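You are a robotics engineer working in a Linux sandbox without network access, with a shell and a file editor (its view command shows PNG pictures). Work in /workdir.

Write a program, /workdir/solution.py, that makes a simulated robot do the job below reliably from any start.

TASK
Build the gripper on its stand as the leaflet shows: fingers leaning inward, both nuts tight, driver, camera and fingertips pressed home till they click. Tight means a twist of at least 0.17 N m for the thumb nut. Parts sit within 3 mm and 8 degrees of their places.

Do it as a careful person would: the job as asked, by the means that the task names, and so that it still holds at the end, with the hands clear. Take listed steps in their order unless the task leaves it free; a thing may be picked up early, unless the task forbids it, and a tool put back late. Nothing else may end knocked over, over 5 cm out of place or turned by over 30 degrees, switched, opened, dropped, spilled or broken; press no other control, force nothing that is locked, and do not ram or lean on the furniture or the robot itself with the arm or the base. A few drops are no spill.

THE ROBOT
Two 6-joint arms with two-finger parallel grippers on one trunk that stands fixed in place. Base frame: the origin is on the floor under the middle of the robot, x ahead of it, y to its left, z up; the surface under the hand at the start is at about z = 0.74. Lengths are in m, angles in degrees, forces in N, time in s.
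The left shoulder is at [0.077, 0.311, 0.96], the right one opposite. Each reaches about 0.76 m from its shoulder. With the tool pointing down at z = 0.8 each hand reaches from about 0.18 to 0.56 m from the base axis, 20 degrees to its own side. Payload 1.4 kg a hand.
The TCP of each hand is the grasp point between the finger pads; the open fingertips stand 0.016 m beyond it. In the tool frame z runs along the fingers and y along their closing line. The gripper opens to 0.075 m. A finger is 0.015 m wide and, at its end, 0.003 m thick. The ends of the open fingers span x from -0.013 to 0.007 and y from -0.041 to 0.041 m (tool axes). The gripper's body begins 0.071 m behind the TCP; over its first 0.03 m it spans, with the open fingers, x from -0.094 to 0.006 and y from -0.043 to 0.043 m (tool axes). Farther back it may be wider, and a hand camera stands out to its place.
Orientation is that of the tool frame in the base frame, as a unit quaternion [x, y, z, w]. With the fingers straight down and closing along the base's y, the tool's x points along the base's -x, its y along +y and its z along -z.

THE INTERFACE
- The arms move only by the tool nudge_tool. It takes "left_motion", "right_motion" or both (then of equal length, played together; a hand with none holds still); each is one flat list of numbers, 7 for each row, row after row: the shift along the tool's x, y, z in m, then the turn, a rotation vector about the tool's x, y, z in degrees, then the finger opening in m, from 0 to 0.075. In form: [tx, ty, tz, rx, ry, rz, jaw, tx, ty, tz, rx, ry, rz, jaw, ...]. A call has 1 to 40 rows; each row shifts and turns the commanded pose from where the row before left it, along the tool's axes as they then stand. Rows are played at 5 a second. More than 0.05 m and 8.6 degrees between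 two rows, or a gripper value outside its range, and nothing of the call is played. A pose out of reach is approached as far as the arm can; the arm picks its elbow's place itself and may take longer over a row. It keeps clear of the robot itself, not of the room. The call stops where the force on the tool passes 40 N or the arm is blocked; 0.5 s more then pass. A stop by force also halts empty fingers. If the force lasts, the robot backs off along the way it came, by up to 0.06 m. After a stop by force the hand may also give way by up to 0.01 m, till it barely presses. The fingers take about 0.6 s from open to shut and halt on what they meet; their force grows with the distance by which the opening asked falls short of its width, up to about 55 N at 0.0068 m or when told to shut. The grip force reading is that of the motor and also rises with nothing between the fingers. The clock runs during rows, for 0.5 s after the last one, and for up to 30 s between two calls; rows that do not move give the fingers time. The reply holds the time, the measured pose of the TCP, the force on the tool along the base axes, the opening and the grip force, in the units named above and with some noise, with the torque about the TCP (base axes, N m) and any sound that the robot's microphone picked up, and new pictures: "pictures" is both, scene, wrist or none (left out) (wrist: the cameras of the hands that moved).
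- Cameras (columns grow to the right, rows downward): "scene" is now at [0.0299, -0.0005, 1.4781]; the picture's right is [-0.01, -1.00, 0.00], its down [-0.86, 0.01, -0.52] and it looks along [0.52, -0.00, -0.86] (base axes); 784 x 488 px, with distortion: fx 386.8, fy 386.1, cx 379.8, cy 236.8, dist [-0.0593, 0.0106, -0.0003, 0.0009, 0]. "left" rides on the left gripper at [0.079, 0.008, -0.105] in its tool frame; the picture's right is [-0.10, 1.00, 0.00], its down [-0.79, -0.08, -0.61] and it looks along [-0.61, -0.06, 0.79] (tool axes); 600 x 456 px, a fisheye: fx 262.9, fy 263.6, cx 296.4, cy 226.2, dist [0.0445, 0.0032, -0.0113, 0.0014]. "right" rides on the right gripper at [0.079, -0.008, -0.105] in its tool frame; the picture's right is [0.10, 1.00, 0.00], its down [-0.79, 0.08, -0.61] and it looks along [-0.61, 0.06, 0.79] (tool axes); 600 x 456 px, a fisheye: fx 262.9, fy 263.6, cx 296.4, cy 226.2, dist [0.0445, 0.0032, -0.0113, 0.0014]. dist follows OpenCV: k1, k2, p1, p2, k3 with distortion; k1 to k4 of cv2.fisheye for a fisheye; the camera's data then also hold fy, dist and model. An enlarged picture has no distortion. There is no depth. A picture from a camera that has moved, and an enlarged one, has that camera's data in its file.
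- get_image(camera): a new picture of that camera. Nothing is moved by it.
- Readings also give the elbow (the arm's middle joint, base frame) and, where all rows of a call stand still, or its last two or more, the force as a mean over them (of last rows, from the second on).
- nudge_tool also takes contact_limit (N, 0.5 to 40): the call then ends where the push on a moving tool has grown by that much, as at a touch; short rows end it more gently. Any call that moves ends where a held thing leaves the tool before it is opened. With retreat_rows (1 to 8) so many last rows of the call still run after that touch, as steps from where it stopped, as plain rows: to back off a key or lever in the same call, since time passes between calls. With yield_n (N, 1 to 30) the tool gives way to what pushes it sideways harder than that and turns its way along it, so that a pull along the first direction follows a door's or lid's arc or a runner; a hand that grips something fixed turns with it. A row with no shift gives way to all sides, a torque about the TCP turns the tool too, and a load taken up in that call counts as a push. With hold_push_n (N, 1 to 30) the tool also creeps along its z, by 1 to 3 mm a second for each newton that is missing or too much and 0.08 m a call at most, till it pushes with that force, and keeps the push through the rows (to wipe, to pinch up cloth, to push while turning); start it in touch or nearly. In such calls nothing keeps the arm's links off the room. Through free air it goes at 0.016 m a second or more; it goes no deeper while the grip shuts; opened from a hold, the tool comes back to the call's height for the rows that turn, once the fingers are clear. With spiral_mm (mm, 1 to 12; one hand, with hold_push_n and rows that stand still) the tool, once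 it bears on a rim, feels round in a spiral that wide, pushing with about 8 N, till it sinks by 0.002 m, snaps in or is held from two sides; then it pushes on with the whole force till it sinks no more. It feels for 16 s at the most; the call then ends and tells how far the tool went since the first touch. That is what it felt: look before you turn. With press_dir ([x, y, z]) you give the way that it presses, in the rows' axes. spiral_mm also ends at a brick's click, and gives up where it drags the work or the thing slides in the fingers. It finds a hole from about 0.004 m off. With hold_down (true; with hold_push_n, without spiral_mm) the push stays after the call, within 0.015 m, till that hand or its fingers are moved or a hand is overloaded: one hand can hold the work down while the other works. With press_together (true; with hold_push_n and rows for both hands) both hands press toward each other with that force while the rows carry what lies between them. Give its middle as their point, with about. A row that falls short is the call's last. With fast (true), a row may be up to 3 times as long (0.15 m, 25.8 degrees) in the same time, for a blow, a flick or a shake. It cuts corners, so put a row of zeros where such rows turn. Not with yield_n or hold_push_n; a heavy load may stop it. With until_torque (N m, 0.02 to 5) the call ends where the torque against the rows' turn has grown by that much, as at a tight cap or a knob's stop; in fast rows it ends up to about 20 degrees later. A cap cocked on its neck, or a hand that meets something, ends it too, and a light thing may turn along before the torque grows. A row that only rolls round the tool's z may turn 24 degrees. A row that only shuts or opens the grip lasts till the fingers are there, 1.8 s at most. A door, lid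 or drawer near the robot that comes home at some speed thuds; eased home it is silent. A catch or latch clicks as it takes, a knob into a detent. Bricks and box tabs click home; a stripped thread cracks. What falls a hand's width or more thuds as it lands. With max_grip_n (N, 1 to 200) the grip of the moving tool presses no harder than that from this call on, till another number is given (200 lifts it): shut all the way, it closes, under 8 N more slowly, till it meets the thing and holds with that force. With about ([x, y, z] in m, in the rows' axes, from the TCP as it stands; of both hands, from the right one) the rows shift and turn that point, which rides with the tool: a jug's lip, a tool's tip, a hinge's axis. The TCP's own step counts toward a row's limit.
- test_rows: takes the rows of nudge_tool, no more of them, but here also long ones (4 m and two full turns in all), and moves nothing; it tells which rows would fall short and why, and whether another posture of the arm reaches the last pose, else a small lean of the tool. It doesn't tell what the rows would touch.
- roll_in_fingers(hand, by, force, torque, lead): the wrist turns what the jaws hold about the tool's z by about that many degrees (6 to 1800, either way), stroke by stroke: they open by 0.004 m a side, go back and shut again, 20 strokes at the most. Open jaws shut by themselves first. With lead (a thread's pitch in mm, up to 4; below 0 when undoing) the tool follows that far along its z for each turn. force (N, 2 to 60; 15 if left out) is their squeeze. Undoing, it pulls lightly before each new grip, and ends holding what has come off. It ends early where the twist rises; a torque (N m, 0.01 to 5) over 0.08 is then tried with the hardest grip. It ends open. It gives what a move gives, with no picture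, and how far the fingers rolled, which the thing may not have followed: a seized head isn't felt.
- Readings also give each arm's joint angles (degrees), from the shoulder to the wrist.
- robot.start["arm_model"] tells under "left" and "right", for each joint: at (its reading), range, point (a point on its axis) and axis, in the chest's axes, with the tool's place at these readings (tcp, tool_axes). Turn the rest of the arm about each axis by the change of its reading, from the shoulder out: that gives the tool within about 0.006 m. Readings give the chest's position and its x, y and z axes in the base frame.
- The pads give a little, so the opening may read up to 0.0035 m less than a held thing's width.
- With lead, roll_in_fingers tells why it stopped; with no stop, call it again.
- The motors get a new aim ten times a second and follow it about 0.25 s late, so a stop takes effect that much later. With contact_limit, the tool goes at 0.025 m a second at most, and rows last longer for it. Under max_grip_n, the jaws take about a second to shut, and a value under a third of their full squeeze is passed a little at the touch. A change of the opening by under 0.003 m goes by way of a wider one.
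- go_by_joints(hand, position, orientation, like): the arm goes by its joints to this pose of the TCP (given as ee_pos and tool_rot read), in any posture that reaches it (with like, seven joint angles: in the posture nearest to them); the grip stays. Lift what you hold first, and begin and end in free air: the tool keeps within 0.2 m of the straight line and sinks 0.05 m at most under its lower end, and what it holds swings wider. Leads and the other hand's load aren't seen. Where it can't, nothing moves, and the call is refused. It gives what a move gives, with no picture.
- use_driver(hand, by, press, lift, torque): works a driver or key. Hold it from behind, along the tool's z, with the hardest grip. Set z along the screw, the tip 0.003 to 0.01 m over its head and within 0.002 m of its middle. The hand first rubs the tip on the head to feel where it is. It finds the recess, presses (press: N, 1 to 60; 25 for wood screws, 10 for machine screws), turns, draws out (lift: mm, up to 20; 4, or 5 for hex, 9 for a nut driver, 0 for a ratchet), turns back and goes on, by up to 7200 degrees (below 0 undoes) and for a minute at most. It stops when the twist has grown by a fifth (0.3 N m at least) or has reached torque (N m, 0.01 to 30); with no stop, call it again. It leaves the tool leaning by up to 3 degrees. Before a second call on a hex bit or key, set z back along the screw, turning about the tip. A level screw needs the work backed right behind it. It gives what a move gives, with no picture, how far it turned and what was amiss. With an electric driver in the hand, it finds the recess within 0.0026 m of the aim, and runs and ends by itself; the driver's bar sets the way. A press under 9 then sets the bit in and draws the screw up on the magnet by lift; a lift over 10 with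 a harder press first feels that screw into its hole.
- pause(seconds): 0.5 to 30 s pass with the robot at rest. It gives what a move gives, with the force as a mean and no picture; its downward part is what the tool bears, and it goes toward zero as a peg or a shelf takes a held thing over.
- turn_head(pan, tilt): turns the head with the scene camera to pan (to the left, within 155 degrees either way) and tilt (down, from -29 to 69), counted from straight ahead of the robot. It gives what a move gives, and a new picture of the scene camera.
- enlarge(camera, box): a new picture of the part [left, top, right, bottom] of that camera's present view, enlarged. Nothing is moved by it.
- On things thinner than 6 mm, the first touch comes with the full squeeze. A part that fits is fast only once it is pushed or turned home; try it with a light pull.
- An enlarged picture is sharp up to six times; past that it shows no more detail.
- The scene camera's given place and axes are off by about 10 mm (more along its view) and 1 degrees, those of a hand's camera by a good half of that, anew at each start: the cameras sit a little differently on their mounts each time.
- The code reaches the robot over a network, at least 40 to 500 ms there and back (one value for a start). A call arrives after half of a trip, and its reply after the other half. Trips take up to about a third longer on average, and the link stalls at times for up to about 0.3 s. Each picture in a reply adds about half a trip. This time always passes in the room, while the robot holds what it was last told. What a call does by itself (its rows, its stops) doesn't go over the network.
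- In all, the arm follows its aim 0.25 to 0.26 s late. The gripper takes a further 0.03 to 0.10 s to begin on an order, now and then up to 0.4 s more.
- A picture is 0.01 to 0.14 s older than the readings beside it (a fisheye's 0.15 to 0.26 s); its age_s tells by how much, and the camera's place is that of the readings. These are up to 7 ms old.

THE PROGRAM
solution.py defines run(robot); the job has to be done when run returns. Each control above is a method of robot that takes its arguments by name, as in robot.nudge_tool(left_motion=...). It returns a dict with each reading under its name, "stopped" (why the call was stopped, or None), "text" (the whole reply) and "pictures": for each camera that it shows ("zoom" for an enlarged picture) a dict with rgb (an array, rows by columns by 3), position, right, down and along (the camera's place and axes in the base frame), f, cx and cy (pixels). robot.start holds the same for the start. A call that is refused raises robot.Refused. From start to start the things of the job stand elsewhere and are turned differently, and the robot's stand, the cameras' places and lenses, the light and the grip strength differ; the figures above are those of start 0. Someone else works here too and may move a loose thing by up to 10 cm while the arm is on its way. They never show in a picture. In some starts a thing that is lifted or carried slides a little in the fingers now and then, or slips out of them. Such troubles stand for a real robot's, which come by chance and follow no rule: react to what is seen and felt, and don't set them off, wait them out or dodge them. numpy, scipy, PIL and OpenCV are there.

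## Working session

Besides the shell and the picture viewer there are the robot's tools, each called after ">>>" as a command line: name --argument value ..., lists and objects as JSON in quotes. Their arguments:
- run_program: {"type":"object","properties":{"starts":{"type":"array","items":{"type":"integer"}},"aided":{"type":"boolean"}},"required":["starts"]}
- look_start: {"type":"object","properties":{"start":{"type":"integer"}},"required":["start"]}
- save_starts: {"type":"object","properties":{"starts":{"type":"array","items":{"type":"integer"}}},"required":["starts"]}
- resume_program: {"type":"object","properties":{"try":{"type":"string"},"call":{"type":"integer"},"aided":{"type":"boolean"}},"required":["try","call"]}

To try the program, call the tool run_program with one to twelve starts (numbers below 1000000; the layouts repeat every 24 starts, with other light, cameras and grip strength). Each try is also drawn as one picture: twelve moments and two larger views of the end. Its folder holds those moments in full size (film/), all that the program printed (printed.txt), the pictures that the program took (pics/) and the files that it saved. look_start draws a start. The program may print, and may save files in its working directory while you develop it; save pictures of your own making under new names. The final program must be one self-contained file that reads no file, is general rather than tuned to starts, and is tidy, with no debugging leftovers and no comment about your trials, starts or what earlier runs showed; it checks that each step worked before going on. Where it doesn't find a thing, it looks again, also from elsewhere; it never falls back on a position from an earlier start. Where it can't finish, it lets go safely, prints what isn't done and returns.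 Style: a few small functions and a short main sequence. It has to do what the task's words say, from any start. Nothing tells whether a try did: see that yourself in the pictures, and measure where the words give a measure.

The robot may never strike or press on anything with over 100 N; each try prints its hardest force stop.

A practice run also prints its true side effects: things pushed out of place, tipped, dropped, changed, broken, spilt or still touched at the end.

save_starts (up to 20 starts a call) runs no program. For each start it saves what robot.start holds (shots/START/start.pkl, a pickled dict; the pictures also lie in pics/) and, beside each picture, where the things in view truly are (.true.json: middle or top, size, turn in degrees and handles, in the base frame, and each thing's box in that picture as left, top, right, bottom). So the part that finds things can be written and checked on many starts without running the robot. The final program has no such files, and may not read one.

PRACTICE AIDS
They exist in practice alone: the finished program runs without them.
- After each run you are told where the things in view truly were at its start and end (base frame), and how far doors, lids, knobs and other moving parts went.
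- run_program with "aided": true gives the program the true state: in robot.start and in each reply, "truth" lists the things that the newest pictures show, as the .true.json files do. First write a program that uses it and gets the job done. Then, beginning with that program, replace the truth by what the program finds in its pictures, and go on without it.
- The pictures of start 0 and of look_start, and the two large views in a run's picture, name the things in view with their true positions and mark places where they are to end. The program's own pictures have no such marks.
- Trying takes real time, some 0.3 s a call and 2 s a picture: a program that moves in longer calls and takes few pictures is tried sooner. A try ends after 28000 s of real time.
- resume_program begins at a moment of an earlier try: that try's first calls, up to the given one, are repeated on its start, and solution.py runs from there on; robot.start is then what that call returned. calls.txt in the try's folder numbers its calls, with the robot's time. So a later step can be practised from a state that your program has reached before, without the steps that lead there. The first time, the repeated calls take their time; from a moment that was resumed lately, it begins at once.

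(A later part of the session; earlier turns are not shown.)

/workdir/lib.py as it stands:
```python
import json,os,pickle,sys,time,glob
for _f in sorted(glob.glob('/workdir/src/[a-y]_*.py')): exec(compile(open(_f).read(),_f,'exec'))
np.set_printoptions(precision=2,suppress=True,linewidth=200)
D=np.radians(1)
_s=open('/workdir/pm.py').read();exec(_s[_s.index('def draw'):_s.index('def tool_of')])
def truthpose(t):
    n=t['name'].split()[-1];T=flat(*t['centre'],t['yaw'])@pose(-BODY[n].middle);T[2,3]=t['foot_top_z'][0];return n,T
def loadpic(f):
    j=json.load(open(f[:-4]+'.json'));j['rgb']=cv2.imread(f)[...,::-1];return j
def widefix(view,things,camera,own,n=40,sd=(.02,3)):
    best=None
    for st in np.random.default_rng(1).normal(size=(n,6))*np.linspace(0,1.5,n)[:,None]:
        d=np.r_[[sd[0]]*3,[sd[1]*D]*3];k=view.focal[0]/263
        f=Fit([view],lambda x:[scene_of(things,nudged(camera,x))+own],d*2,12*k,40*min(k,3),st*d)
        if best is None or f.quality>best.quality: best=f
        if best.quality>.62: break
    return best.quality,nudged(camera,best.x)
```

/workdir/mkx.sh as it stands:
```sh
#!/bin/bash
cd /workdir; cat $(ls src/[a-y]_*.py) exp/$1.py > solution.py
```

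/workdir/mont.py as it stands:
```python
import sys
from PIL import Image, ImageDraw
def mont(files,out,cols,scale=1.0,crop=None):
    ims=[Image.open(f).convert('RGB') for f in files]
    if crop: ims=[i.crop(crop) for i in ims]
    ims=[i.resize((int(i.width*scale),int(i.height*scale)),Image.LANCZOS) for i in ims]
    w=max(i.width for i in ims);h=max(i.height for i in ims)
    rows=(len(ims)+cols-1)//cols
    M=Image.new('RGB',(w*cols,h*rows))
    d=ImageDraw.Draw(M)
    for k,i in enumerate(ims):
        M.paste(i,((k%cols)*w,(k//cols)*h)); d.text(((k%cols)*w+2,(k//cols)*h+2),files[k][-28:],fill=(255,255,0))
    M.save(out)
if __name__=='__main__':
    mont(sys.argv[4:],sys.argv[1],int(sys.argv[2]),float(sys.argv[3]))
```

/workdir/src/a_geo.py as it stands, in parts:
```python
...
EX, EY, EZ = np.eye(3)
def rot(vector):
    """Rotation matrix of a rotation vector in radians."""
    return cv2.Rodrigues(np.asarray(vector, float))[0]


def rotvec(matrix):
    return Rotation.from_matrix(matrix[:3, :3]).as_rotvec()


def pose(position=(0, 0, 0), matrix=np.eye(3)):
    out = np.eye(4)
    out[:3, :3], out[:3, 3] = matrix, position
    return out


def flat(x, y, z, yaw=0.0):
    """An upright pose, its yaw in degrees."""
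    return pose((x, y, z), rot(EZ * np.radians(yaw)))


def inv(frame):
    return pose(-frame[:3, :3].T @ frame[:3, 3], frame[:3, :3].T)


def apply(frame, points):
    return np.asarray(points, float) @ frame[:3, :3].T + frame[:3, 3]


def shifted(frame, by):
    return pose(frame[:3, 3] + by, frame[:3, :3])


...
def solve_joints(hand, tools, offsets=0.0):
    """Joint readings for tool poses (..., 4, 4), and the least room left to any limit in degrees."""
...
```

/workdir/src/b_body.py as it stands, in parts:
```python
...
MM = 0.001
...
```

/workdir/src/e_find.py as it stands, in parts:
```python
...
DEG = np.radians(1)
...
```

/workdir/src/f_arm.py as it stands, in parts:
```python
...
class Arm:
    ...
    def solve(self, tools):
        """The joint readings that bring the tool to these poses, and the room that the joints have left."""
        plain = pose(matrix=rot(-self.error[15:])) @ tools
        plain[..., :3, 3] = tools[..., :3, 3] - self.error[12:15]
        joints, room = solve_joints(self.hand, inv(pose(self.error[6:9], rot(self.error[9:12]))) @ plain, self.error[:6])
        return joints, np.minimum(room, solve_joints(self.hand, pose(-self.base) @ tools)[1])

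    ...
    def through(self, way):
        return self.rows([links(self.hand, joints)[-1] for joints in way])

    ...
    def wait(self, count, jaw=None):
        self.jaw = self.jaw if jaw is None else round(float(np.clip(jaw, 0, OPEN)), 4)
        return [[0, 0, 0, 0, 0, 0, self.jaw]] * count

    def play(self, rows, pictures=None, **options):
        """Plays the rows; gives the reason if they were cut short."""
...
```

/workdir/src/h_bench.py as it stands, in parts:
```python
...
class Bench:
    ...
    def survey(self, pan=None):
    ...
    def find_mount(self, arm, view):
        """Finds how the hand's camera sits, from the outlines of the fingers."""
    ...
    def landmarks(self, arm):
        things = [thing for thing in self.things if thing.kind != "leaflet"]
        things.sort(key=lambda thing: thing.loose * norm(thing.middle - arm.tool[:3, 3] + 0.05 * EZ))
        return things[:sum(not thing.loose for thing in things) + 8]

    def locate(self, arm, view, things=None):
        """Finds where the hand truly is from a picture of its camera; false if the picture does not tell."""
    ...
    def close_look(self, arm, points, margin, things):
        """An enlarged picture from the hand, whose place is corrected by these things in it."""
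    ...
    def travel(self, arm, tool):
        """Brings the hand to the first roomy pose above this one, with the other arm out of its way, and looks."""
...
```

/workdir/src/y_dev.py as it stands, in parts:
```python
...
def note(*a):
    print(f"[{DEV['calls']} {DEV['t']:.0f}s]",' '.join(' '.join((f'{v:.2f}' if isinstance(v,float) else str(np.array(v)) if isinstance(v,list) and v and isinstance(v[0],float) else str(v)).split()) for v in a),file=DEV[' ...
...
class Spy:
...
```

>>> run_program --starts '[2,3,7,9]' --aided true

```text
start 2: the program ran to its end; ended at 270 s after 101 calls; force stops 0; side effects: gr channel is still touched; picture: runs/019_start2/film.png
truly, at the start (base frame, m): gear motor middle [0.519, 0.202, 0.772], turned 170.0 degrees; guide channel middle [0.311, 0.321, 0.748], turned 92.0 degrees; pinion middle [0.332, -0.038, 0.751], turned 96.0 degrees; slotted cover middle [0.341, -0.331, 0.744], turned -157.0 degrees; toothed slider middle [0.439, 0.163, 0.757], turned -2.0 degrees; gripper finger middle [0.36, -0.162, 0.774], turned -119.0 degrees; toothed slider middle [0.489, 0.426, 0.757], turned 137.0 degrees; gripper finger middle [0.384, -0.458, 0.774], turned 160.0 degrees; motor driver middle [0.568, 0.137, 0.756], turned -145.0 degrees; thumb nut middle [0.383, 0.022, 0.747], turned -120.0 degrees; rubber fingertip middle [0.503, -0.23, 0.753], turned 109.0 degrees; thumb nut middle [0.464, -0.186, 0.747], turned -163.0 degrees; rubber fingertip middle [0.491, -0.331, 0.753], turned -54.0 degrees; palm camera middle [0.608, 0.262, 0.754], turned -154.0 degrees
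truly, at the end (base frame, m): gear motor middle [0.485, 0.0, 0.798], turned 65.0 degrees; guide channel middle [0.123, 0.544, 1.004], turned 75.0 degrees; pinion middle [0.332, -0.038, 0.751], turned 96.0 degrees; slotted cover middle [0.341, -0.331, 0.744], turned -157.0 degrees; toothed slider middle [0.439, 0.163, 0.757], turned -2.0 degrees; gripper finger middle [0.36, -0.162, 0.774], turned -119.0 degrees; toothed slider middle [0.489, 0.426, 0.757], turned 137.0 degrees; gripper finger middle [0.384, -0.458, 0.774], turned 160.0 degrees; motor driver middle [0.485, 0.037, 0.783], turned -89.0 degrees; thumb nut middle [0.383, 0.022, 0.747], turned -120.0 degrees; rubber fingertip middle [0.503, -0.23, 0.753], turned 109.0 degrees; thumb nut middle [0.464, -0.186, 0.747], turned -163.0 degrees; rubber fingertip middle [0.491, -0.331, 0.753], turned -54.0 degrees; palm camera middle [0.608, 0.262, 0.754], turned -154.0 degrees

start 3: the program ran to its end; ended at 248 s after 104 calls; force stops 0; side effects: gr channel is still touched; picture: runs/019_start3/film.png
truly, at the start (base frame, m): gear motor middle [0.606, 0.063, 0.772], turned -32.0 degrees; guide channel middle [0.358, 0.288, 0.748], turned 128.0 degrees; pinion middle [0.588, -0.254, 0.751], turned 10.0 degrees; slotted cover middle [0.314, -0.319, 0.744], turned 70.0 degrees; toothed slider middle [0.483, 0.087, 0.757], turned -76.0 degrees; gripper finger middle [0.412, -0.392, 0.774], turned -149.0 degrees; toothed slider middle [0.49, 0.368, 0.757], turned -171.0 degrees; gripper finger middle [0.404, -0.247, 0.774], turned -37.0 degrees; motor driver middle [0.343, 0.151, 0.756], turned -64.0 degrees; thumb nut middle [0.369, 0.063, 0.747], turned -174.0 degrees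; rubber fingertip middle [0.382, -0.063, 0.753], turned 163.0 degrees; thumb nut middle [0.504, -0.343, 0.747], turned 64.0 degrees; rubber fingertip middle [0.347, -0.468, 0.753], turned 94.0 degrees; palm camera middle [0.501, 0.207, 0.754], turned 147.0 degrees
truly, at the end (base frame, m): gear motor middle [0.485, -0.1, 0.798], turned -34.0 degrees; guide channel middle [0.485, -0.1, 0.852], turned 90.0 degrees; pinion middle [0.588, -0.254, 0.751], turned 10.0 degrees; slotted cover middle [0.314, -0.319, 0.744], turned 70.0 degrees; toothed slider middle [0.483, 0.087, 0.757], turned -76.0 degrees; gripper finger middle [0.412, -0.392, 0.774], turned -149.0 degrees; gripper finger middle [0.404, -0.247, 0.774], turned -37.0 degrees; motor driver middle [0.485, -0.063, 0.783], turned -90.0 degrees; thumb nut middle [0.369, 0.063, 0.747], turned -174.0 degrees; rubber fingertip middle [0.382, -0.063, 0.753], turned 163.0 degrees; thumb nut middle [0.504, -0.343, 0.747], turned 64.0 degrees; rubber fingertip middle [0.347, -0.468, 0.753], turned 94.0 degrees; palm camera middle [0.501, 0.207, 0.754], turned 147.0 degrees; leaflet middle [0.75, -0.072, 0.873], turned -92.0 degrees

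start 7: the program ran to its end; ended at 721 s after 302 calls; force stops 0; side effects: none; picture: runs/019_start7/film.png
truly, at the start (base frame, m): gear motor middle [0.553, -0.027, 0.772], turned -155.0 degrees; guide channel middle [0.283, 0.405, 0.748], turned -65.0 degrees; pinion middle [0.584, 0.165, 0.751], turned 81.0 degrees; slotted cover middle [0.378, -0.437, 0.744], turned -50.0 degrees; toothed slider middle [0.253, 0.031, 0.757], turned 73.0 degrees; gripper finger middle [0.282, -0.217, 0.774], turned 76.0 degrees; toothed slider middle [0.417, 0.349, 0.757], turned -159.0 degrees; gripper finger middle [0.334, -0.256, 0.774], turned 144.0 degrees; motor driver middle [0.321, 0.155, 0.756], turned -131.0 degrees; thumb nut middle [0.322, 0.023, 0.747], turned -102.0 degrees; rubber fingertip middle [0.236, -0.097, 0.753], turned 76.0 degrees; thumb nut middle [0.415, 0.09, 0.747], turned -67.0 degrees; rubber fingertip middle [0.298, -0.076, 0.753], turned 180.0 degrees; palm camera middle [0.39, 0.142, 0.754], turned -144.0 degrees
truly, at the end (base frame, m): gear motor middle [0.435, -0.05, 0.798], turned 128.0 degrees; guide channel middle [0.435, -0.05, 0.818], turned 90.0 degrees; pinion middle [0.435, -0.05, 0.826], turned 49.0 degrees; slotted cover middle [0.435, -0.05, 0.83], turned 90.0 degrees; toothed slider middle [0.435, -0.066, 0.833], turned -90.0 degrees; gripper finger middle [0.436, -0.017, 0.87], turned 90.0 degrees; toothed slider middle [0.436, -0.032, 0.833], turned 90.0 degrees; gripper finger middle [0.435, -0.079, 0.87], turned -90.0 degrees; motor driver middle [0.435, -0.013, 0.783], turned 90.0 degrees; thumb nut middle [0.435, -0.116, 0.847], turned -177.0 degrees; rubber fingertip middle [0.436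, -0.026, 0.904], turned 89.0 degrees; thumb nut middle [0.435, 0.016, 0.847], turned -131.0 degrees; rubber fingertip middle [0.435, -0.068, 0.908], turned 89.0 degrees; palm camera middle [0.389, -0.05, 0.799], turned -90.0 degrees; leaflet middle [0.715, -0.179, 0.873], turned -85.0 degrees

start 9: the program ran to its end; ended at 770 s after 361 calls; force stops 0; side effects: none; picture: runs/019_start9/film.png
truly, at the start (base frame, m): gear motor middle [0.564, 0.199, 0.772], turned -116.0 degrees; guide channel middle [0.32, 0.366, 0.748], turned -8.0 degrees; pinion middle [0.599, -0.051, 0.751], turned 91.0 degrees; slotted cover middle [0.416, -0.454, 0.744], turned -73.0 degrees; toothed slider middle [0.323, 0.177, 0.757], turned 158.0 degrees; gripper finger middle [0.525, -0.114, 0.774], turned -61.0 degrees; toothed slider middle [0.323, 0.079, 0.757], turned -88.0 degrees; gripper finger middle [0.285, -0.361, 0.774], turned -146.0 degrees; motor driver middle [0.331, 0.265, 0.756], turned -94.0 degrees; thumb nut middle [0.256, -0.204, 0.747], turned -7.0 degrees; rubber fingertip middle [0.372, -0.257, 0.753], turned 99.0 degrees; thumb nut middle [0.394, 0.058, 0.747], turned -1.0 degrees; rubber fingertip middle [0.504, -0.247, 0.753], turned 61.0 degrees; palm camera middle [0.313, -0.116, 0.754], turned -130.0 degrees
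truly, at the end (base frame, m): gear motor middle [0.435, -0.1, 0.798], turned -173.0 degrees; guide channel middle [0.435, -0.1, 0.818], turned -90.0 degrees; pinion middle [0.435, -0.1, 0.826], turned 85.0 degrees; slotted cover middle [0.435, -0.1, 0.83], turned 90.0 degrees; toothed slider middle [0.435, -0.083, 0.833], turned 90.0 degrees; gripper finger middle [0.435, -0.07, 0.87], turned 90.0 degrees; toothed slider middle [0.435, -0.116, 0.833], turned -90.0 degrees; gripper finger middle [0.436, -0.129, 0.87], turned -90.0 degrees; motor driver middle [0.435, -0.063, 0.783], turned 90.0 degrees; thumb nut middle [0.435, -0.166, 0.847], turned -2.0 degrees; rubber fingertip middle [0.435, -0.08, 0.903], turned 90.0 degrees; thumb nut middle [0.435, -0.034, 0.847], turned -89.0 degrees; rubber fingertip middle [0.435, -0.119, 0.903], turned 90.0 degrees; palm camera middle [0.389, -0.1, 0.799], turned -90.0 degrees; leaflet middle [0.74, -0.171, 0.873], turned -93.0 degrees
```

```bash
cd /workdir && cat > lg.sh <<'E'
#!/bin/bash
# lg.sh run [pattern]
grep -E "====|SEAT|>>|TROU|tight|Trace|END${2:+|$2}" runs/$1/out.txt | sed -E 's/ lag \[[^]]*\]//; s/([0-9]\.[0-9])[0-9]/\1/g; s/\[ /[/g; s/ \]/]/g' | cut -c1-${W:-170}
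E
chmod +x lg.sh; ./lg.sh 019_start7 "put [24]"; for s in 7 9; do awk '/====/{printf "\n%s:",$4} /pick 1/{printf "p"} /put 1/{printf "1"} /put 2/{printf "2"} /put 4/{printf "4"} /snap/{printf "S"}' runs/019_start$s/out.txt | tr '\n' ' '; echo; done
```

```text
[21 24s] ===== driver True left 18 [0. 0. 20.] 40.0 0.6
[33 58s] put 2 [-0. -0.6 4.7] [-0.0 -0.6 -0.0] b 56 F [-0.2 1.1 3.] q 0.7
[34 60s] >> nudge_tool ['heard: snap']
[36 63s] SEAT [0.2 0.1 0.4] [0.1 -0.3 0.1] b 54 F [0.2 -0.4 -3.4] q 0.7
[36 63s] ===== motor True right 25 [0. 0. 28.] 32.0 0.8
[50 109s] put 2 [-0.0 -0.1 8.2] [-0.3 0.2 0.4] b 58 F [0.5 -1.1 1.3] q 0.7
[53 114s] SEAT [-0.1 0.4 0.1] [-0.0 0.1 0.5] b 52 F [0.5 0.1 -2.6] q 0.7
[53 114s] ===== channel True left 25 [0. 0. 11.] 55.7 0.9
[71 160s] put 2 [0.0 -0.2 33.7] [-0.2 -0.3 -0.2] b 47 F [0.2 -0.6 0.6] q 0.8
[74 167s] SEAT [0.0 -0.2 0.0] [0.2 -0.4 -0.1] b 48 F [-2.2 1. -2.5] q 0.8
[74 167s] ===== pinion True left 25 [0. 0. 19.] 13.1 3.1
[89 205s] put 2 [0.0 -0.2 9.9] [0.4 0.0 0.3] b 59 F [0. 1.7 2.4] q 0.7
[92 211s] SEAT [0.0 -0.2 -0.1] [0.1 -0. 0.5] b 58 F [0.6 -1.5 -3.7] q 0.7
[92 211s] ===== slider True right 18 [0. 0. 23.] 12.0 0.1
[110 260s] put 2 [0.0 0.0 6.5] [-0.3 -0.0 -0.2] b 75 F [-1.2 -0.3 2.5] q 0.7
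[113 265s] SEAT [-0.2 -0.0 0.1] [-0.2 -0.0 -0.2] b 72 F [-0.5 -0.1 -3.5] q 0.7
[113 265s] ===== slider True left 18 [0. 0. 23.] 12.0 0.3
[128 305s] put 2 [-0.9 0.1 10.1] [-0.5 0.3 0.] b 49 F [4.1 -3.4 10.5] q 0.6
[136 318s] put 2 [0.8 0.1 7.2] [0.1 -0.0 -0.0] b 49 F [-0.1 0.2 2.3] q 0.6
[139 324s] SEAT [-0.3 0.2 -0.1] [-0.0 -0.2 -0.0] b 45 F [3. -2.7 -1.3] q 0.7
[139 324s] ===== cover True right 10 [0. 0. 9.] 56.0 1.3
[153 364s] put 2 [-0.1 -0.8 21.5] [0.0 -0.3 0.3] b 56 F [-1.7 -1.1 2.7] q 0.8
[156 371s] SEAT [0.0 -0.3 0.1] [0.0 0.3 -0.1] b 56 F [-0.5 0.6 -3.6] q 0.7
[156 371s] ===== nut True right 10 [0. 0. 12.5] 23.7 0.0
[175 415s] put 2 [1. 0.3 7.7] [-0.5 -0.5 -0.2] b 70 F [0.3 0.1 2.] q 0.6
[178 419s] SEAT [0.9 0.5 6.2] [-0.4 0.2 0.0] b 67 F [0.4 0.2 -3.1] q 0.6
[178 419s] ===== nut True left 18 [0. 0. 12.5] 23.7 0.1
[195 462s] put 2 [-1.2 1.0 8.4] [0.0 0.1 0.0] b 60 F [-1.2 -0.2 2.5] q 0.6
[198 467s] SEAT [-1.4 0.7 7.7] [-0.3 0.5 0.1] b 56 F [7.4 -5.1 0.] q 0.6
[198 467s] ===== finger True right 10 [-2. 0. 32.] 21.2 0.0
[213 510s] put 2 [-0.0 0.3 12.4] [0.0 0.0 0.5] b 58 F [-4.8 -3.2 0.9] q 0.8
[216 517s] SEAT [0.0 0.1 3.3] [0.2 -0.1 0.2] b 51 F [-0.8 0.5 -3.3] q 0.7
[216 517s] ===== finger True right 18 [-2. 0. 32.] 21.2 0.2
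[229 554s] put 2 [-1.6 0.1 12.0] [-0.0 -0.5 -0.1] b 52 F [0.5 0.3 1.4] q 0.6
[232 560s] SEAT [-0.8 -0.1 3.5] [-0.0 -0.2 -0.2] b 42 F [-5.5 -4. -2.7] q 0.6
[232 560s] ===== fingertip True right 18 [0. 0. 14.] 15.0 1.0
[254 612s] put 2 [-0.1 0.9 11.2] [0.6 -0.8 -0.2] b 64 F [2.4 1.4 3.1] q 0.6
[256 616s] put 4 [2.8 1.3 2.6] [0.9 -2.0 -0.2] b 67 F [1.2 2.2 14.9] q 0.6
[257 617s] put 4 [3.8 1.3 1.8] [0.9 -2.3 -0.2] b 68 F [0. 2.5 17.2] q 0.6
[258 618s] put 4 [4.5 1.7 0.8] [0.9 -2.5 -0.3] b 68 F [-3.2 1. 19.] q 0.6
[259 620s] put 4 [5.6 2.0 -0.0] [0.9 -2.7 -0.2] b 68 F [-2.6 -0.1 24.4] q 0.6
[260 621s] put 4 [4.6 1.7 -2.2] [0.8 -2.7 -0.2] b 69 F [-4. 0.1 25.7] q 0.6
[263 625s] SEAT [0.1 0.8 5.2] [-2.1 -0.9 0.0] b 62 F [-2.6 -1.9 -2.8] q 0.5
[263 625s] ===== fingertip True right 25 [0. 0. 14.] 21.0 1.6
[279 664s] put 2 [1.1 0.6 11.5] [0.0 -0.1 0.5] b 55 F [6.4 3.9 3.9] q 0.4
[283 670s] put 2 [-0.5 -0.7 11.1] [0.1 -0.3 0.2] b 56 F [7.4 3.9 3.] q 0.3
[285 674s] >> nudge_tool ['heard: snap']
[285 674s] put 4 [0.8 -1.1 1.4] [0.1 -0.8 0.1] b 58 F [-0.5 -0.6 9.5] q 0.3
[288 678s] SEAT [0.9 -0.5 3.1] [-0.4 -1.8 -0.0] b 52 F [-1.1 -0.1 -3.7] q 0.4
[288 678s] ===== camera True left 39 [0. 0. 20.] 44.0 2.5
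[299 715s] put 2 [-0.5 0.0 4.0] [-0.0 0.5 -0.1] b 81 F [0.5 0.1 3.] q 0.6
[300 718s] >> nudge_tool ['heard: snap']
[302 721s] SEAT [0.3 0.5 -0.3] [0.6 -0.6 -0.6] b 79 F [1.3 1.2 -3.1] q 0.6
[302 721s] END pics 162 real 825.5 cpu 126.9
 driver:pp12S motor:ppp12 channel:p11112 pinion:pp1112 slider:p11112 slider:p11121112 cover:pp112 nut:pp111112 nut:p11112 finger:p1112 finger:pp112 fingertip:ppp111111244444 fingertip:ppp111212S4 camera:p12S
 driver:pp112111112S motor:pp111112 channel:pp1212 pinion:ppp11112 slider:ppp1112 slider:ppp111112 cover:pp111212 nut:pp111112112 nut:pp1111111112 finger:ppp1112 finger:pp1112 fingertip:p11112124S4 fingertip:ppp11111111244S4 camera:p11112S
```

```bash
cd /workdir && ./lg.sh 019_start2 "put|pick" | sed -n '/channel/,$p' | head -30;  ./lg.sh 019_start3 "put|pick|held" | sed -n '/channel/,$p' | head -40
```

```text
[62 123s] ===== channel True left 32 [0. 0. 11.] 55.7 1.2
[64 135s] pick 0 [1.3 -3.9 35.3] [-0.8 -0.5 -0.1] b 121 F [-0.7 0.4 2.7] q 0.8
[65 138s] pick 1 [-2.5 1.3 -1.7] [0.4 0.9 -0.2] b 123 F [-2.5 -0.6 6.3] q 0.7
[66 141s] pick 1 [0.0 3.6 -0.1] [0.3 0.1 0.3] b 123 F [0.5 1.1 3.5] q 0.7
[67 144s] pick 1 [0.0 0.8 -0.1] [0.4 -0.1 -0.0] b 123 F [-0.3 1. 2.8] q 0.7
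[72 159s] put 0 [-5.8 4.9 43.8] [1.3 1.4 0.9] b 48 F [5. -1.9 -1.5] q 0.6
[74 163s] put 1 [1.5 -2.6 43.4] [-0.2 -0.6 -0.1] b 48 F [-0.3 0. 0.6] q 0.6
[76 166s] put 1 [1.0 -2.4 39.3] [-0.0 -0.0 -0.6] b 48 F [-0.1 0.5 1.6] q 0.6
[78 170s] put 1 [0.1 -0.6 36.4] [-0.0 0.0 -0.4] b 49 F [2.1 -1.3 -0.4] q 0.6
[80 172s] put 2 [0.2 0.0 34.0] [-0.1 0.0 -0.2] b 49 F [-1.1 0.1 0.4] q 0.6
[82 175s] put 1 [-0.2 0.9 37.3] [-0.0 0.0 -0.2] b 49 F [-1.7 1.5 -1.2] q 0.6
[84 178s] put 2 [-0.3 0.8 32.2] [-0.1 -0.0 -0.1] b 50 F [2.8 -0.7 0.] q 0.6
[85 183s] put 3 [-0.7 -1.8 16.4] [-2.0 -0.4 -0.3] b 54 F [-1.9 6.3 25.7] q 0.6
[87 184s] SEAT [0. 0. 0.] [0. 0. 0.] b 54 F [0.8 0.6 -3.3] q 0.4
[87 184s] ===== pinion True left 25 [0. 0. 19.] 13.1 3.1
[88 199s] TROUBLE the pinion is not where it was
[91 210s] ===== pinion True left 25 [0. 0. 19.] 13.1 3.1
[93 229s] TROUBLE the pinion is not where it was
[96 240s] ===== pinion True left 25 [0. 0. 19.] 13.1 3.1
[98 259s] TROUBLE the pinion is not where it was
[101 269s] END pics 62 real 319.2 cpu 62.8
[72 170s] ===== channel True left 45 [18. 0. 11.] 55.7 4.9
[73 179s] pick 0 [-0.7 1.2 32.6] [1.2 0.2 0.2] b 129 F [0.4 1.4 3.2] q 0.6
[74 183s] pick 1 [-1.9 -1.1 0.0] [-0.6 0.3 -0.1] b 131 F [0.5 -0.9 3.3] q 0.6
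[78 194s] held firm 0.7 [-0.0 -0.0 0.0] [-0.3 -0.0 0.0]
[78 194s] held wide 0.7 [-0.0 -0.0 0.0] [-0.4 -0.0 0.0]
[78 194s] put 0 [-6.1 4.8 47.0] [0.5 0.2 0.5] b 36 F [-0.4 1.6 0.6] q 0.7
[80 200s] held firm 0.7 [-0. -0. 0.0] [-0.0 0.0 0.0]
[80 200s] put 1 [0.3 -2.0 37.7] [0.6 0.4 -0.0] b 30 F [0.4 0.4 1.3] q 0.7
[82 204s] held firm 0.7 [0.0 -0. -0.0] [-0.0 0.0 0.0]
[82 204s] put 1 [0.5 -1.5 37.2] [0.5 0.0 -0.0] b 32 F [0.9 0.2 0.1] q 0.7
[84 208s] held firm 0.7 [-0.0 0.0 0.0] [0.0 0.0 -0.0]
[84 208s] put 1 [1.6 2.2 38.1] [0.2 0.1 0.3] b 31 F [0.4 0.1 0.9] q 0.7
[86 212s] held firm 0.7 [-0.0 -0. 0.0] [-0.0 -0.0 -0.0]
[86 212s] put 1 [-0.0 1.2 35.9] [0.0 0.3 0.1] b 32 F [2. -1.2 0.1] q 0.7
[88 216s] held firm 0.7 [0.0 -0. -0.0] [-0. 0.0 0.]
[88 216s] put 1 [-0.5 1.1 37.6] [-0.0 0.1 0.1] b 33 F [4. -0.8 0.2] q 0.7
[90 220s] held firm 0.7 [0.0 -0.0 -0.0] [0.0 0. -0.]
[90 220s] put 1 [-0.0 0.8 38.3] [-0.0 -0.0 0.1] b 33 F [4. -2. -0.2] q 0.7
[92 223s] held firm 0.7 [-0.0 0. 0.0] [0.0 -0. 0.]
[92 223s] put 2 [0.5 0.2 34.6] [-0.2 -0.1 0.0] b 34 F [0.4 0.3 0.9] q 0.7
[94 227s] held firm 0.7 [0. 0.0 0.0] [0.0 0. -0.0]
[94 227s] put 1 [0.6 -1.2 39.9] [-0.2 -0.2 -0.0] b 33 F [2.2 0.2 0.2] q 0.7
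[96 231s] held firm 0.3 [-0.1 0.0 -0.1] [-0.1 0.1 0.1]
[96 231s] held wide 0.4 [-0.3 -0.0 -0.0] [0.1 6.0 -0.2]
[96 231s] put 2 [2.2 -2.8 36.2] [-0.9 -0.6 -0.0] b 35 F [8.3 -1.6 6.9] q 0.7
[98 235s] held firm 0.3 [-0.0 0.1 -0.1] [-0.2 0.1 0.0]
[98 235s] held wide 0.5 [-0.4 0.0 -0.2] [-0.1 0.4 0.0]
[98 235s] put 1 [-1.8 -2.8 39.3] [-0.4 0.9 0.0] b 32 F [-4.4 3.1 -1.6] q 0.7
[100 240s] held firm 0.5 [0.0 0.0 0.0] [-0.0 0.0 -0.0]
[100 240s] put 1 [0.4 -2.8 40.7] [-0.3 0.1 -0.0] b 33 F [-0.9 -0.7 0.9] q 0.7
[102 244s] held firm 0.7 [0.3 -0.1 0.1] [0.1 0.4 0.0]
[102 244s] put 1 [-0.7 -0.9 36.5] [0.1 0.3 -0.3] b 34 F [1.4 -1.2 0.2] q 0.7
[104 247s] held firm 0.7 [0.0 -0. 0.0] [0.0 0.0 0.]
[104 247s] put 2 [0.0 0.4 34.0] [0.0 0.2 -0.2] b 35 F [0.6 0.4 1.7] q 0.7
[104 247s] Traceback (most recent call last): File "solution.py", line 1470, in run put(bench, move.arm, move.frame, support if final else None, entry * MM * final, click
[104 247s] END pics 66 real 249.3 cpu 40.8
```

```bash
cd /workdir && grep -n "fix" runs/019_start2/out.txt | awk -F'[][ ]+' '$2>=84 && $2<=88' | cut -c1-80; grep -E "^(84|85|86) " runs/019_start2/raw.txt | cut -c1-400;  grep  "fix" runs/019_start7/out.txt | awk -F'[][ ]+' '$2==178||$2==216||$2==263||$2==288||$2==283' | cut -c1-80; grep  "fix" runs/019_start3/out.txt | awk -F'[][ ]+' '$2==96||$2==98' | cut -c1-120; ./lg.sh 019_start9 "put [34]" | sed -n '/= nut/,$p'
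```

```text
125:[84 178s] fix 36 left zoom 0.67 [-0.19 0.17 0.68] [ 0.04 0.01 -0. ]
129:[87 184s] fix 37 left zoom 0.43 [ 0.69 -0.27 -1.21] [ 0.31 0.18 -0.15]
133:[88 199s] fix 38 left fisheye 0.66 [2.2 2.1 0.12] [ 0.29 -0.12 0.12]
135:[88 199s] fix 39 left fisheye 0.09 [-0.72 1.3 0.27] [-0.02 -0.01 -0.01]
84 enlarge {'camera': 'left', 'box': [123, 3, 404, 284]} 1.44 times; it has an f, cx and cy of its own
85 nudge_tool {'left_motion': 13} time: 182.6 | left_ee_pos: [0.483, 0.0002, 0.8524] | left_tool_rot: [0.66, 0.68, -0.221, 0.23] | left_ft_force: [-1.9, 6.3, 25.7] | left_wrist_torque: [0.48, 0.21, -0.18] | left_width: 0.0559 | left_gripper_force: 53.7 | left_joint angles: [29.1, 46.0, 0.0, 72.2, 40.4, 58.8, -53.2] | left_elbow: [0.2441, 0.1978, 1.143] | right_ee_pos: [0.1147, -0.548, 1.0051] | ri
86 nudge_tool {'left_motion': 5} time: 184.5 | left_ee_pos: [0.4856, -0.0021, 0.8424] | left_tool_rot: [0.663, 0.679, -0.214, 0.232] | left_ft_force: [0.8, 0.6, -3.3] | left_mean force: [1.11, -0.36, -3.51] | left_wrist_torque: [-0.08, 0.0, -0.03] | left_width: 0.0696 | left_gripper_force: 0.0 | left_joint angles: [29.5, 47.1, 0.0, 72.6, 38.5, 59.6, -53.2] | left_elbow: [0.2459, 0.1952, 1.1401] | 
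[178 419s] fix 85 right zoom 0.65 [ 0.12 -0.87 0.97] [ 0.01 -0.05 -0.21]
[216 517s] fix 104 right zoom 0.76 [ 0.14 -0.55 1.07] [0.01 0.15 0.1 ]
[263 625s] fix 127 right zoom 0.59 [-0.52 -1.28 0.3 ] [-0.09 0.36 -0.17]
[283 670s] fix 139 right zoom 0.39 [ 0.06 0.08 -1.31] [ 0.31 -0.27 -0.01]
[288 678s] fix 140 right zoom 0.47 [-0.4 0.64 0.4 ] [ 0.36 -0.06 -0.05]
[96 231s] fix 38 left zoom 0.72 [0.03 0.5 0.2 ] [-0.04 0.09 0.05]
[98 235s] fix 39 left zoom 0.73 [-0.93 -0.63 -0.16] [ 0.06 -0.01 -0.12]
[185 381s] ===== nut True right 10 [0. 0. 12.5] 23.7 0.0
[211 433s] put 3 [-0.6 -0.6 7.1] [0.0 -0. 0.0] b 77 F [0.2 0.2 4.7] q 0.7
[213 436s] SEAT [-1.1 -1.5 8.2] [-0.5 0.2 -0.2] b 74 F [-0.8 0.5 -3.] q 0.6
[213 436s] ===== nut True right 10 [0. 0. 12.5] 23.7 0.1
[241 494s] put 3 [1.0 -0.6 6.7] [0.0 -0.1 0.0] b 52 F [-2.1 -1.9 1.8] q 0.5
[243 496s] SEAT [0.3 -0.3 4.9] [-0.2 1.4 -0.0] b 49 F [0.1 0. -3.7] q 0.5
[243 496s] ===== finger True right 0 [-2. 0. 32.] 21.2 0.2
[260 538s] put 3 [-0.0 -1.3 1.8] [-0.1 0.2 0.2] b 65 F [3. 3.6 12.3] q 0.7
[262 540s] SEAT [0.6 -0.0 4.8] [-0.0 -0.1 0.5] b 56 F [0.7 -0.9 -2.6] q 0.7
[262 540s] ===== finger True right 10 [-6. 0. 42.] 20.6 0.7
[262 540s] tight way -10.6
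[268 571s] tight way -17.7
[280 599s] put 3 [-0.0 0.2 2.5] [-0.0 0.3 -0.0] b 59 F [3.1 3. 12.6] q 0.6
[282 602s] SEAT [0.2 0.5 4.5] [0.0 0.0 -0.0] b 51 F [-1.9 -0.6 -2.7] q 0.6
[282 602s] ===== fingertip True right 10 [0. 0. 14.] 21.0 0.8
[303 646s] put 3 [0.2 1.7 2.6] [-0.5 -0.9 1.2] b 64 F [1.7 2.2 14.5] q 0.7
[304 647s] put 4 [0.2 1.7 0.3] [-0.6 -1.0 1.1] b 64 F [0.8 1.9 13.9] q 0.7
[305 648s] >> nudge_tool ['heard: snap']
[305 648s] put 4 [-0.0 1.8 -0.9] [-0.5 -0.8 1.0] b 65 F [1.5 2.5 17.7] q 0.7
[308 652s] SEAT [-0.7 0.8 3.7] [-2.5 -0.3 0.1] b 58 F [-0.5 -0.1 -3.] q 0.6
[308 652s] ===== fingertip True right 10 [0. 0. 14.] 21.0 0.9
[335 713s] put 3 [-0.6 -2.4 3.4] [-0.1 -0.2 -0.1] b 56 F [2.8 1.1 12.8] q 0.6
[336 714s] put 4 [-0.9 -3.0 2.0] [-0.2 -0.4 -0.2] b 57 F [2. 1.3 15.9] q 0.6
[337 715s] put 4 [-0.8 -3.3 -0.0] [-0.2 -0.5 -0.3] b 57 F [1.3 0.6 16.] q 0.6
[338 716s] >> nudge_tool ['heard: snap']
[338 716s] put 4 [-0.8 -3.1 -1.5] [-0.2 -0.5 -0.1] b 58 F [0.1 -0.1 20.] q 0.6
[341 719s] SEAT [0.4 -0.7 2.4] [1.4 -1.2 0.4] b 50 F [4.7 3.6 0.5] q 0.6
[341 719s] ===== camera True left 39 [0. 0. 20.] 44.0 2.5
[359 768s] >> nudge_tool ['heard: snap']
[359 768s] put 3 [-0.3 -0.3 -1.1] [0.0 0.3 -0.0] b 64 F [-4.8 8.2 8.2] q 0.5
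[361 770s] SEAT [0.3 0.5 -0.4] [-1.3 0.7 -0.1] b 62 F [0.7 -0.8 -4.1] q 0.5
[361 770s] END pics 199 real 954.0 cpu 188.4
```

```bash
cd /workdir && rm -f tmp/m.png; python mont.py tmp/m.png 4 0.66 runs/019_start2/f{36,37}.jpg runs/019_start3/f38.jpg runs/019_start7/f{85,104,127,139,140}.jpg
```

```text
(no output)
```

View /workdir/tmp/m.png

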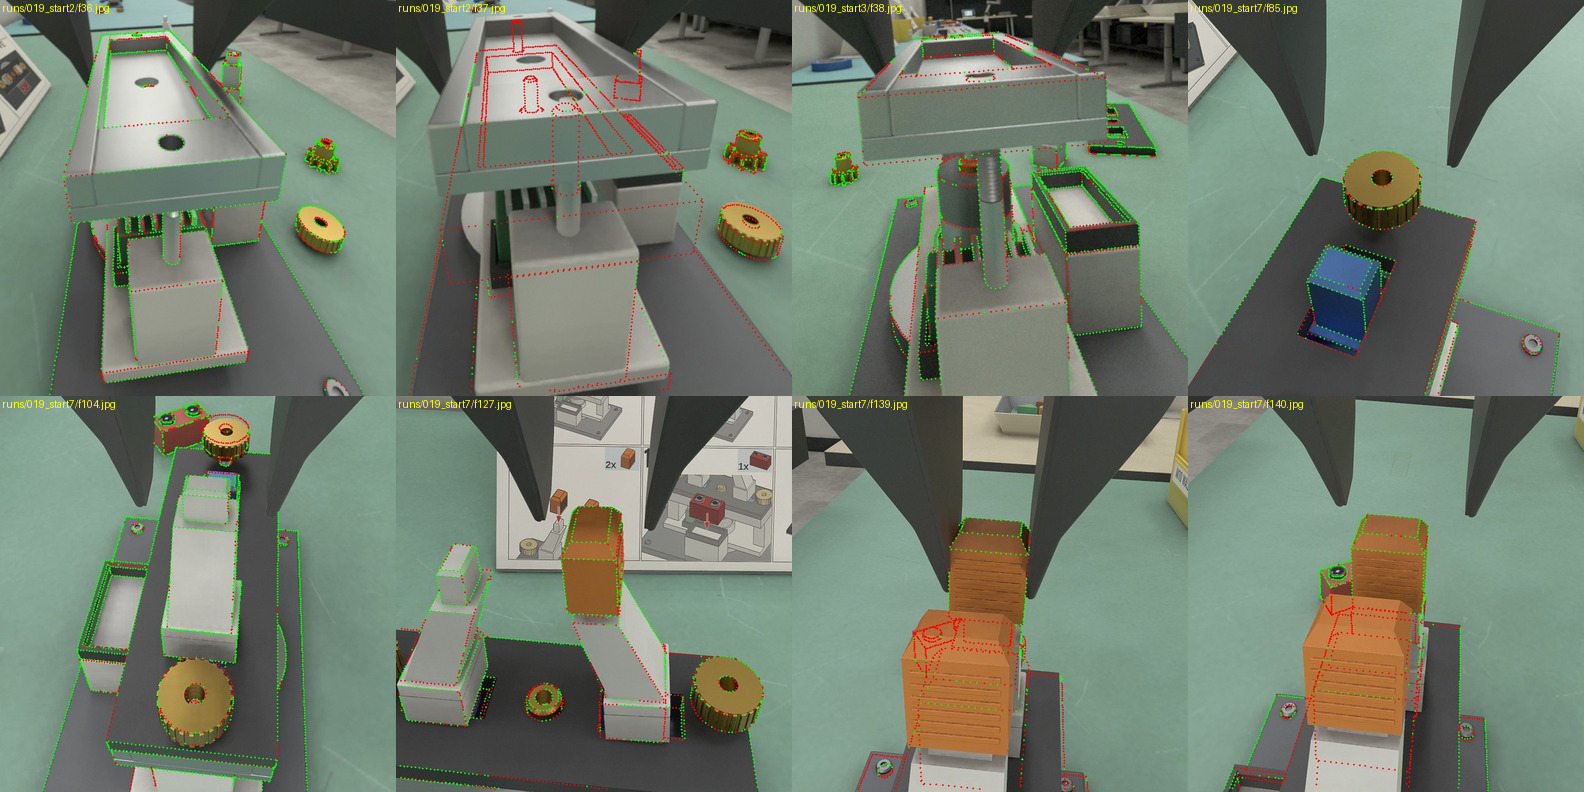

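```bash
cd /workdir && ls runs/019_start2/pics | grep png | tr '\n' ' ' | cut -c1-2000; ls runs/019_start2/film; sed -n 83,90p runs/019_start2/calls.txt | cut -c1-200
```

```text
000_left.png 000_right.png 000_scene.png 001_scene.png 002_zoom.png 003_zoom.png 004_zoom.png 005_zoom.png 007_zoom.png 008_zoom.png 009_zoom.png 010_zoom.png 011_zoom.png 012_zoom.png 013_zoom.png 014_zoom.png 015_zoom.png 017_zoom.png 018_zoom.png 019_zoom.png 026_scene.png 027_left.png 029_left.png 030_left.png 032_left.png 033_left.png 037_left.png 039_zoom.png 041_zoom.png 044_zoom.png 046_zoom.png 049_zoom.png 052_zoom.png 053_left.png 055_left.png 061_left.png 062_zoom.png 065_zoom.png 067_zoom.png 070_zoom.png 072_zoom.png 074_zoom.png 078_zoom.png 081_left.png 082_left.png 083_left.png 085_left.png 090_left.png 091_zoom.png 093_zoom.png 096_zoom.png 098_zoom.png 100_zoom.png 103_zoom.png 105_zoom.png 108_zoom.png 110_left.png 113_scene.png 114_zoom.png 117_left.png 119_scene.png 120_zoom.png 123_left.png 125_scene.png 126_zoom.png 
00_0s.png
01_11s.png
02_26s.png
03_41s.png
04_64s.png
05_88s.png
06_112s.png
07_141s.png
08_175s.png
09_199s.png
10_240s.png
11_270s.png
83 178.1 s nudge_tool
84 178.4 s enlarge
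85 182.6 s nudge_tool
86 184.5 s nudge_tool
87 184.7 s enlarge
88 199.1 s nudge_tool
89 208.5 s nudge_tool
90 209.8 s turn_head
```

```bash
cd /workdir && rm -f tmp/m.png; python -c "
import cv2,numpy as np
a=[cv2.imread(f'runs/019_start2/pics/{n}_zoom.png')[::-1,::-1] for n in ('091','105','108')]
cv2.imwrite('tmp/m.png',np.hstack([cv2.resize(x,(560,560)) for x in a]))"
```

```text
(no output)
```

View /workdir/tmp/m.png

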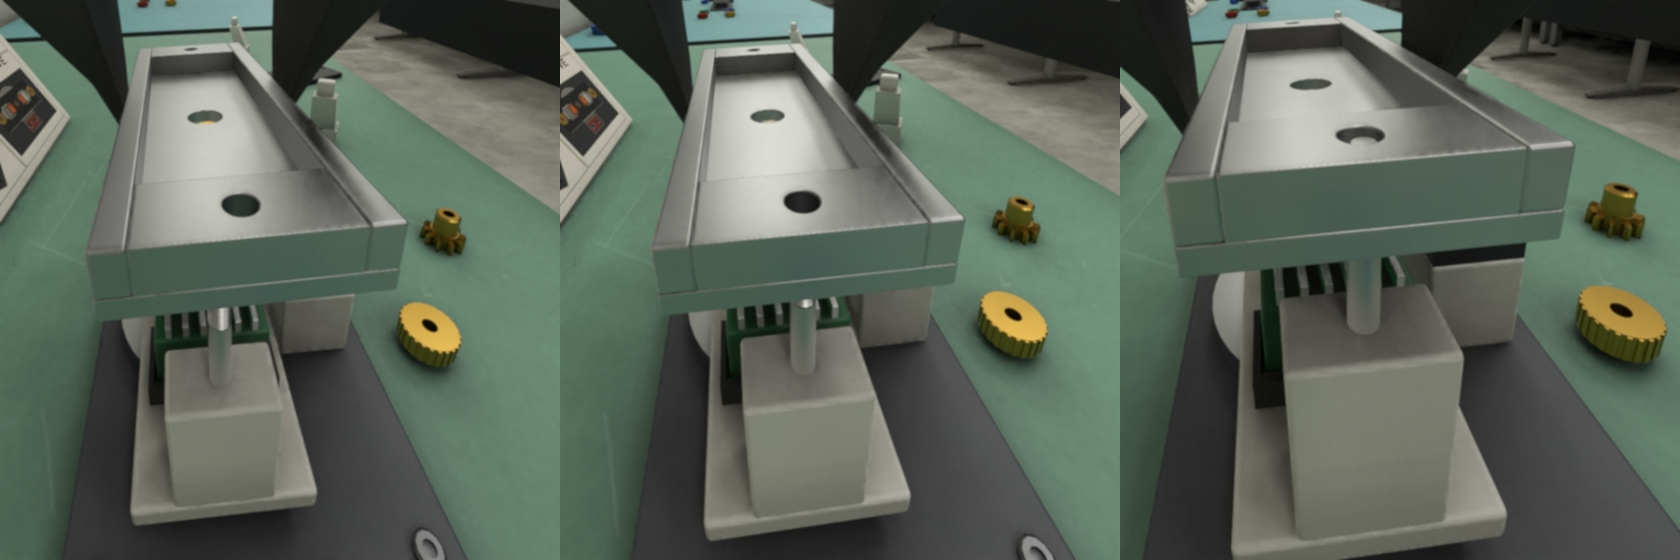

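```bash
cd /workdir && cat > t26.py <<'E'
from lib import *
for run,kind in (('019_start3','channel'),('019_start9','nut')):
    F=[f for f in pickle.load(open(f'runs/{run}/fix.pkl','rb')) if f['held']==kind and f['zoom']][-12:]
    R=rot(EZ*-F[-1]['q'][0]);print(run,F[-1]['q']/D)
    def rel(T,T0): return np.r_[R@(T-T0)[:3,3]*1000,R@rotvec(T@inv(T0))/D]
    tr=lambda f:f['cam']@inv(f['mount'])
    np.set_printoptions(formatter={'float':lambda v:f'{v:4.1f}'})
    for f in F: print('cmd',rel(f['cmd'],F[-1]['reading']),'read',rel(f['reading'],F[-1]['reading']),'true-read',rel(tr(f),tr(F[-1]))-rel(f['reading'],F[-1]['reading']),'q',(f['q']-F[-1]['q'])[[0,4,5]]/D)
E
python t26.py
```

```text
019_start3 [-32.2  59.7 -40.7  46.5 -39.4  49.6]
cmd [ 5.7 -4.2  5.4  0.0 -0.3 -0.1] read [ 1.2 -1.0  4.1  1.4  0.4  0.2] true-read [-0.8 -1.2 -0.7 -0.1  0.0 -0.0] q [-0.5  1.6 -0.2]
cmd [ 6.0 -1.2  6.6 -0.4 -0.6  0.1] read [ 2.0  2.5  4.7  1.1  0.6  0.5] true-read [-0.6 -1.0 -0.4 -0.1 -0.1 -0.0] q [ 0.0  1.2 -0.2]
cmd [ 4.8 -2.7  6.6 -0.6 -0.6 -0.1] read [-0.0  1.4  2.5  0.9  0.8  0.3] true-read [-0.2 -0.6 -0.5 -0.0 -0.1  0.1] q [-0.1  0.9 -0.2]
cmd [ 4.4 -3.9  8.2 -0.6 -0.7 -0.3] read [-0.7  0.5  4.1  0.7  0.6  0.3] true-read [-0.0  0.1 -0.4  0.0 -0.1  0.1] q [-0.1  0.8 -0.2]
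cmd [ 4.7 -5.4  8.8 -0.7 -0.9 -0.4] read [-0.5 -0.8  4.9  0.8  0.4  0.2] true-read [ 0.3  1.2 -0.6 -0.1 -0.1  0.1] q [-0.3  0.8 -0.2]
cmd [ 4.6 -5.4  2.4 -0.7 -0.9 -0.4] read [ 0.1 -1.3  0.6  0.6  0.3  0.1] true-read [ 0.2  1.1 -0.1 -0.0 -0.1  0.2] q [-0.3  0.7 -0.3]
cmd [ 4.4 -6.9  8.7 -0.6 -0.9 -0.6] read [ 0.1 -3.1  5.8  0.6  0.2 -0.1] true-read [ 0.3  1.5  0.0 -0.1 -0.1  0.2] q [-0.5  0.6 -0.3]
cmd [ 4.3 -7.0  0.8 -0.6 -0.9 -0.6] read [ 1.3 -4.4  1.0 -0.0 -0.1 -0.0] true-read [ 0.5  1.3  0.7 -0.1 -0.2  0.2] q [-0.5  0.2 -0.6]
cmd [ 3.5 -6.5  7.1 -0.3 -0.6 -0.6] read [-1.6 -4.2  5.3  0.0  1.1 -0.1] true-read [-0.3  1.0 -0.4 -0.1 -0.0  0.2] q [-0.4  0.1 -0.6]
cmd [ 5.4 -4.2  7.0 -0.1 -1.5 -0.7] read [ 0.4 -2.7  6.4  0.1  0.2  0.1] true-read [-0.3 -0.4 -0.2 -0.2 -0.0 -0.1] q [-0.3  0.1 -0.5]
cmd [ 4.9 -0.9  5.5  0.2 -1.6 -0.4] read [-0.3  0.4  2.9  0.3  0.2  0.1] true-read [-0.4 -1.8 -0.4 -0.2 -0.1 -0.2] q [ 0.0  0.2  0.0]
cmd [ 4.9 -1.0  0.9  0.2 -1.6 -0.4] read [ 0.0  0.0  0.0  0.0  0.0  0.0] true-read [ 0.0  0.0  0.0  0.0  0.0  0.0] q [ 0.0  0.0  0.0]
019_start9 [37.0 40.6 -17.4 51.7  6.0 -20.4]
cmd [-77.3 -113.8 -10.3 -2.8 -0.8 14.8] read [-79.7 -114.0 -9.3 -2.9 -0.4 14.5] true-read [ 0.4  9.3  4.0  2.9 -0.7  0.5] q [-15.7  4.4 -30.4]
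cmd [-0.5 -0.1 12.9 -0.7  0.5 -0.3] read [-1.6  0.7 13.2 -0.5  0.5  0.3] true-read [-1.6  3.3  1.0 -0.3 -0.7  0.3] q [ 0.4 -0.5 -0.1]
cmd [ 4.4 -5.3  3.8 -0.3  0.9 -1.0] read [ 3.3 -5.6  6.3 -0.4  1.0 -0.5] true-read [-0.8  3.0  0.6 -0.1 -0.3  0.3] q [-0.5 -0.4 -0.1]
cmd [ 1.7 -2.0  3.6 -0.5 -0.1 -0.9] read [ 1.4 -1.0  4.6 -0.5  0.1 -0.6] true-read [-0.4  0.5 -0.5  0.2 -0.1  0.3] q [ 0.0 -0.5  0.5]
cmd [ 0.0  1.3  5.2 -0.8 -0.4 -0.6] read [-0.9  2.0  6.4 -0.4 -0.0 -0.2] true-read [ 0.3  0.4 -0.8  0.2 -0.0  0.2] q [ 0.5 -0.5  0.5]
cmd [-0.6  0.1  5.1 -1.0 -0.4 -0.5] read [-2.4  1.7  3.7 -0.6  0.2 -0.2] true-read [-0.3  0.6 -1.3  0.3  0.2  0.2] q [ 0.5 -0.7  0.5]
cmd [ 1.0 -1.5  8.0 -0.9 -0.7 -0.5] read [-0.2  0.0  8.3 -0.6 -0.4 -0.5] true-read [-0.1  1.9 -1.1  0.2  0.1  0.3] q [ 0.3 -0.7  0.5]
cmd [ 0.6 -3.8  6.1 -0.5 -0.3 -0.4] read [-1.0 -3.9  8.1 -0.5 -0.2 -0.8] true-read [ 0.3  2.6 -0.5  0.1  0.0  0.2] q [-0.2 -0.6  0.4]
cmd [ 0.1 -3.0  3.9 -0.2  0.1 -0.0] read [-0.9 -3.7  5.9 -0.4  0.2 -0.8] true-read [-0.1  2.4  0.1 -0.0  0.0  0.3] q [-0.3 -0.5  0.3]
cmd [ 0.7 -1.4  3.2  0.1  0.0  0.3] read [-1.1 -2.7  4.4 -0.4  0.2 -0.3] true-read [ 0.0  1.7  0.0  0.1  0.0  0.3] q [-0.2 -0.3 -0.1]
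cmd [ 0.7  0.4  4.0  0.3  0.1  0.4] read [-0.4 -0.3  5.5 -0.1  0.1 -0.0] true-read [-0.2  0.3 -0.3  0.1 -0.0  0.0] q [ 0.0  0.0  0.0]
cmd [ 0.9  0.6 -2.4  0.3  0.1  0.4] read [ 0.0  0.0  0.0  0.0  0.0  0.0] true-read [ 0.0  0.0  0.0  0.0  0.0  0.0] q [ 0.0  0.0  0.0]
```

```bash
cd /workdir && cat > exp/pre.py <<'E'

def setup(robot):
    robot = Spy(robot)
    bench = Bench(robot)
    for arm in bench.arms: bench.find_mount(arm, bench.lenses[arm.hand])
    bench.survey()
    for arm in bench.arms: bench.locate(arm, bench.lenses[arm.hand])
    base = np.mean([(arm.tool - arm.reading)[:3, 3] for arm in bench.arms], 0) * (1, 1, 0)
    for arm in bench.arms: arm.base = base
    return bench
E
cat exp/pre.py > exp/e9.py; cat >> exp/e9.py <<'E'
def run(robot):
    bench=setup(robot);arm=bench.arms[1];rng=np.random.default_rng(0)
    T=flat(*apply(bench.stand.frame,(0,0,.135)),10)@pose(matrix=rot(EY*np.radians(180-22)))
    bench.travel(arm,T);off=arm.solve(T)[0]-solve_joints('right',T)[0]
    H=[15,15,15,12,9,6,3,0]
    for name,sh,amp in (('none',[0]*8,(0,0,0,0,0,0)),('early',[0,1,1,.6,.3,.12,.04,0],(.7,0,0,0,0,0)),('lin',[0,1,1,.8,.6,.4,.2,0],(.7,0,0,0,0,0)),('early-',[0,1,1,.6,.3,.12,.04,0],(-.7,0,0,0,0,0)),('all',[0,1,1,.6,.3,.12,.04,0],(.7,0,0,0,-2,2))):
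        E=[]
        for k in range(9):
            U=shifted(T,rng.normal(size=3)*(.001,.001,0))
            arm.play(arm.through([solve_joints('right',shifted(U,EZ*h*MM))[0]+off-s*np.radians(amp) for h,s in zip(H,sh)])+arm.wait(1))
            bench.close_look(arm,apply(bench.stand.frame,(0,0,.05)),.07,bench.landmarks(arm))
            R=rot(EZ*-arm.joints[0]);f=lambda X:np.r_[R@(X-U)[:3,3]*1000,R@rotvec(X@inv(U))/DEG]
            E.append([f(arm.reading),f(arm.tool)])
        E=np.array(E)[1:];note('RES',name,'read',E[:,0].std(0),'true',E[:,1].std(0),E[:,1].mean(0))
E
./mkx.sh e9
```

```text
(no output)
```

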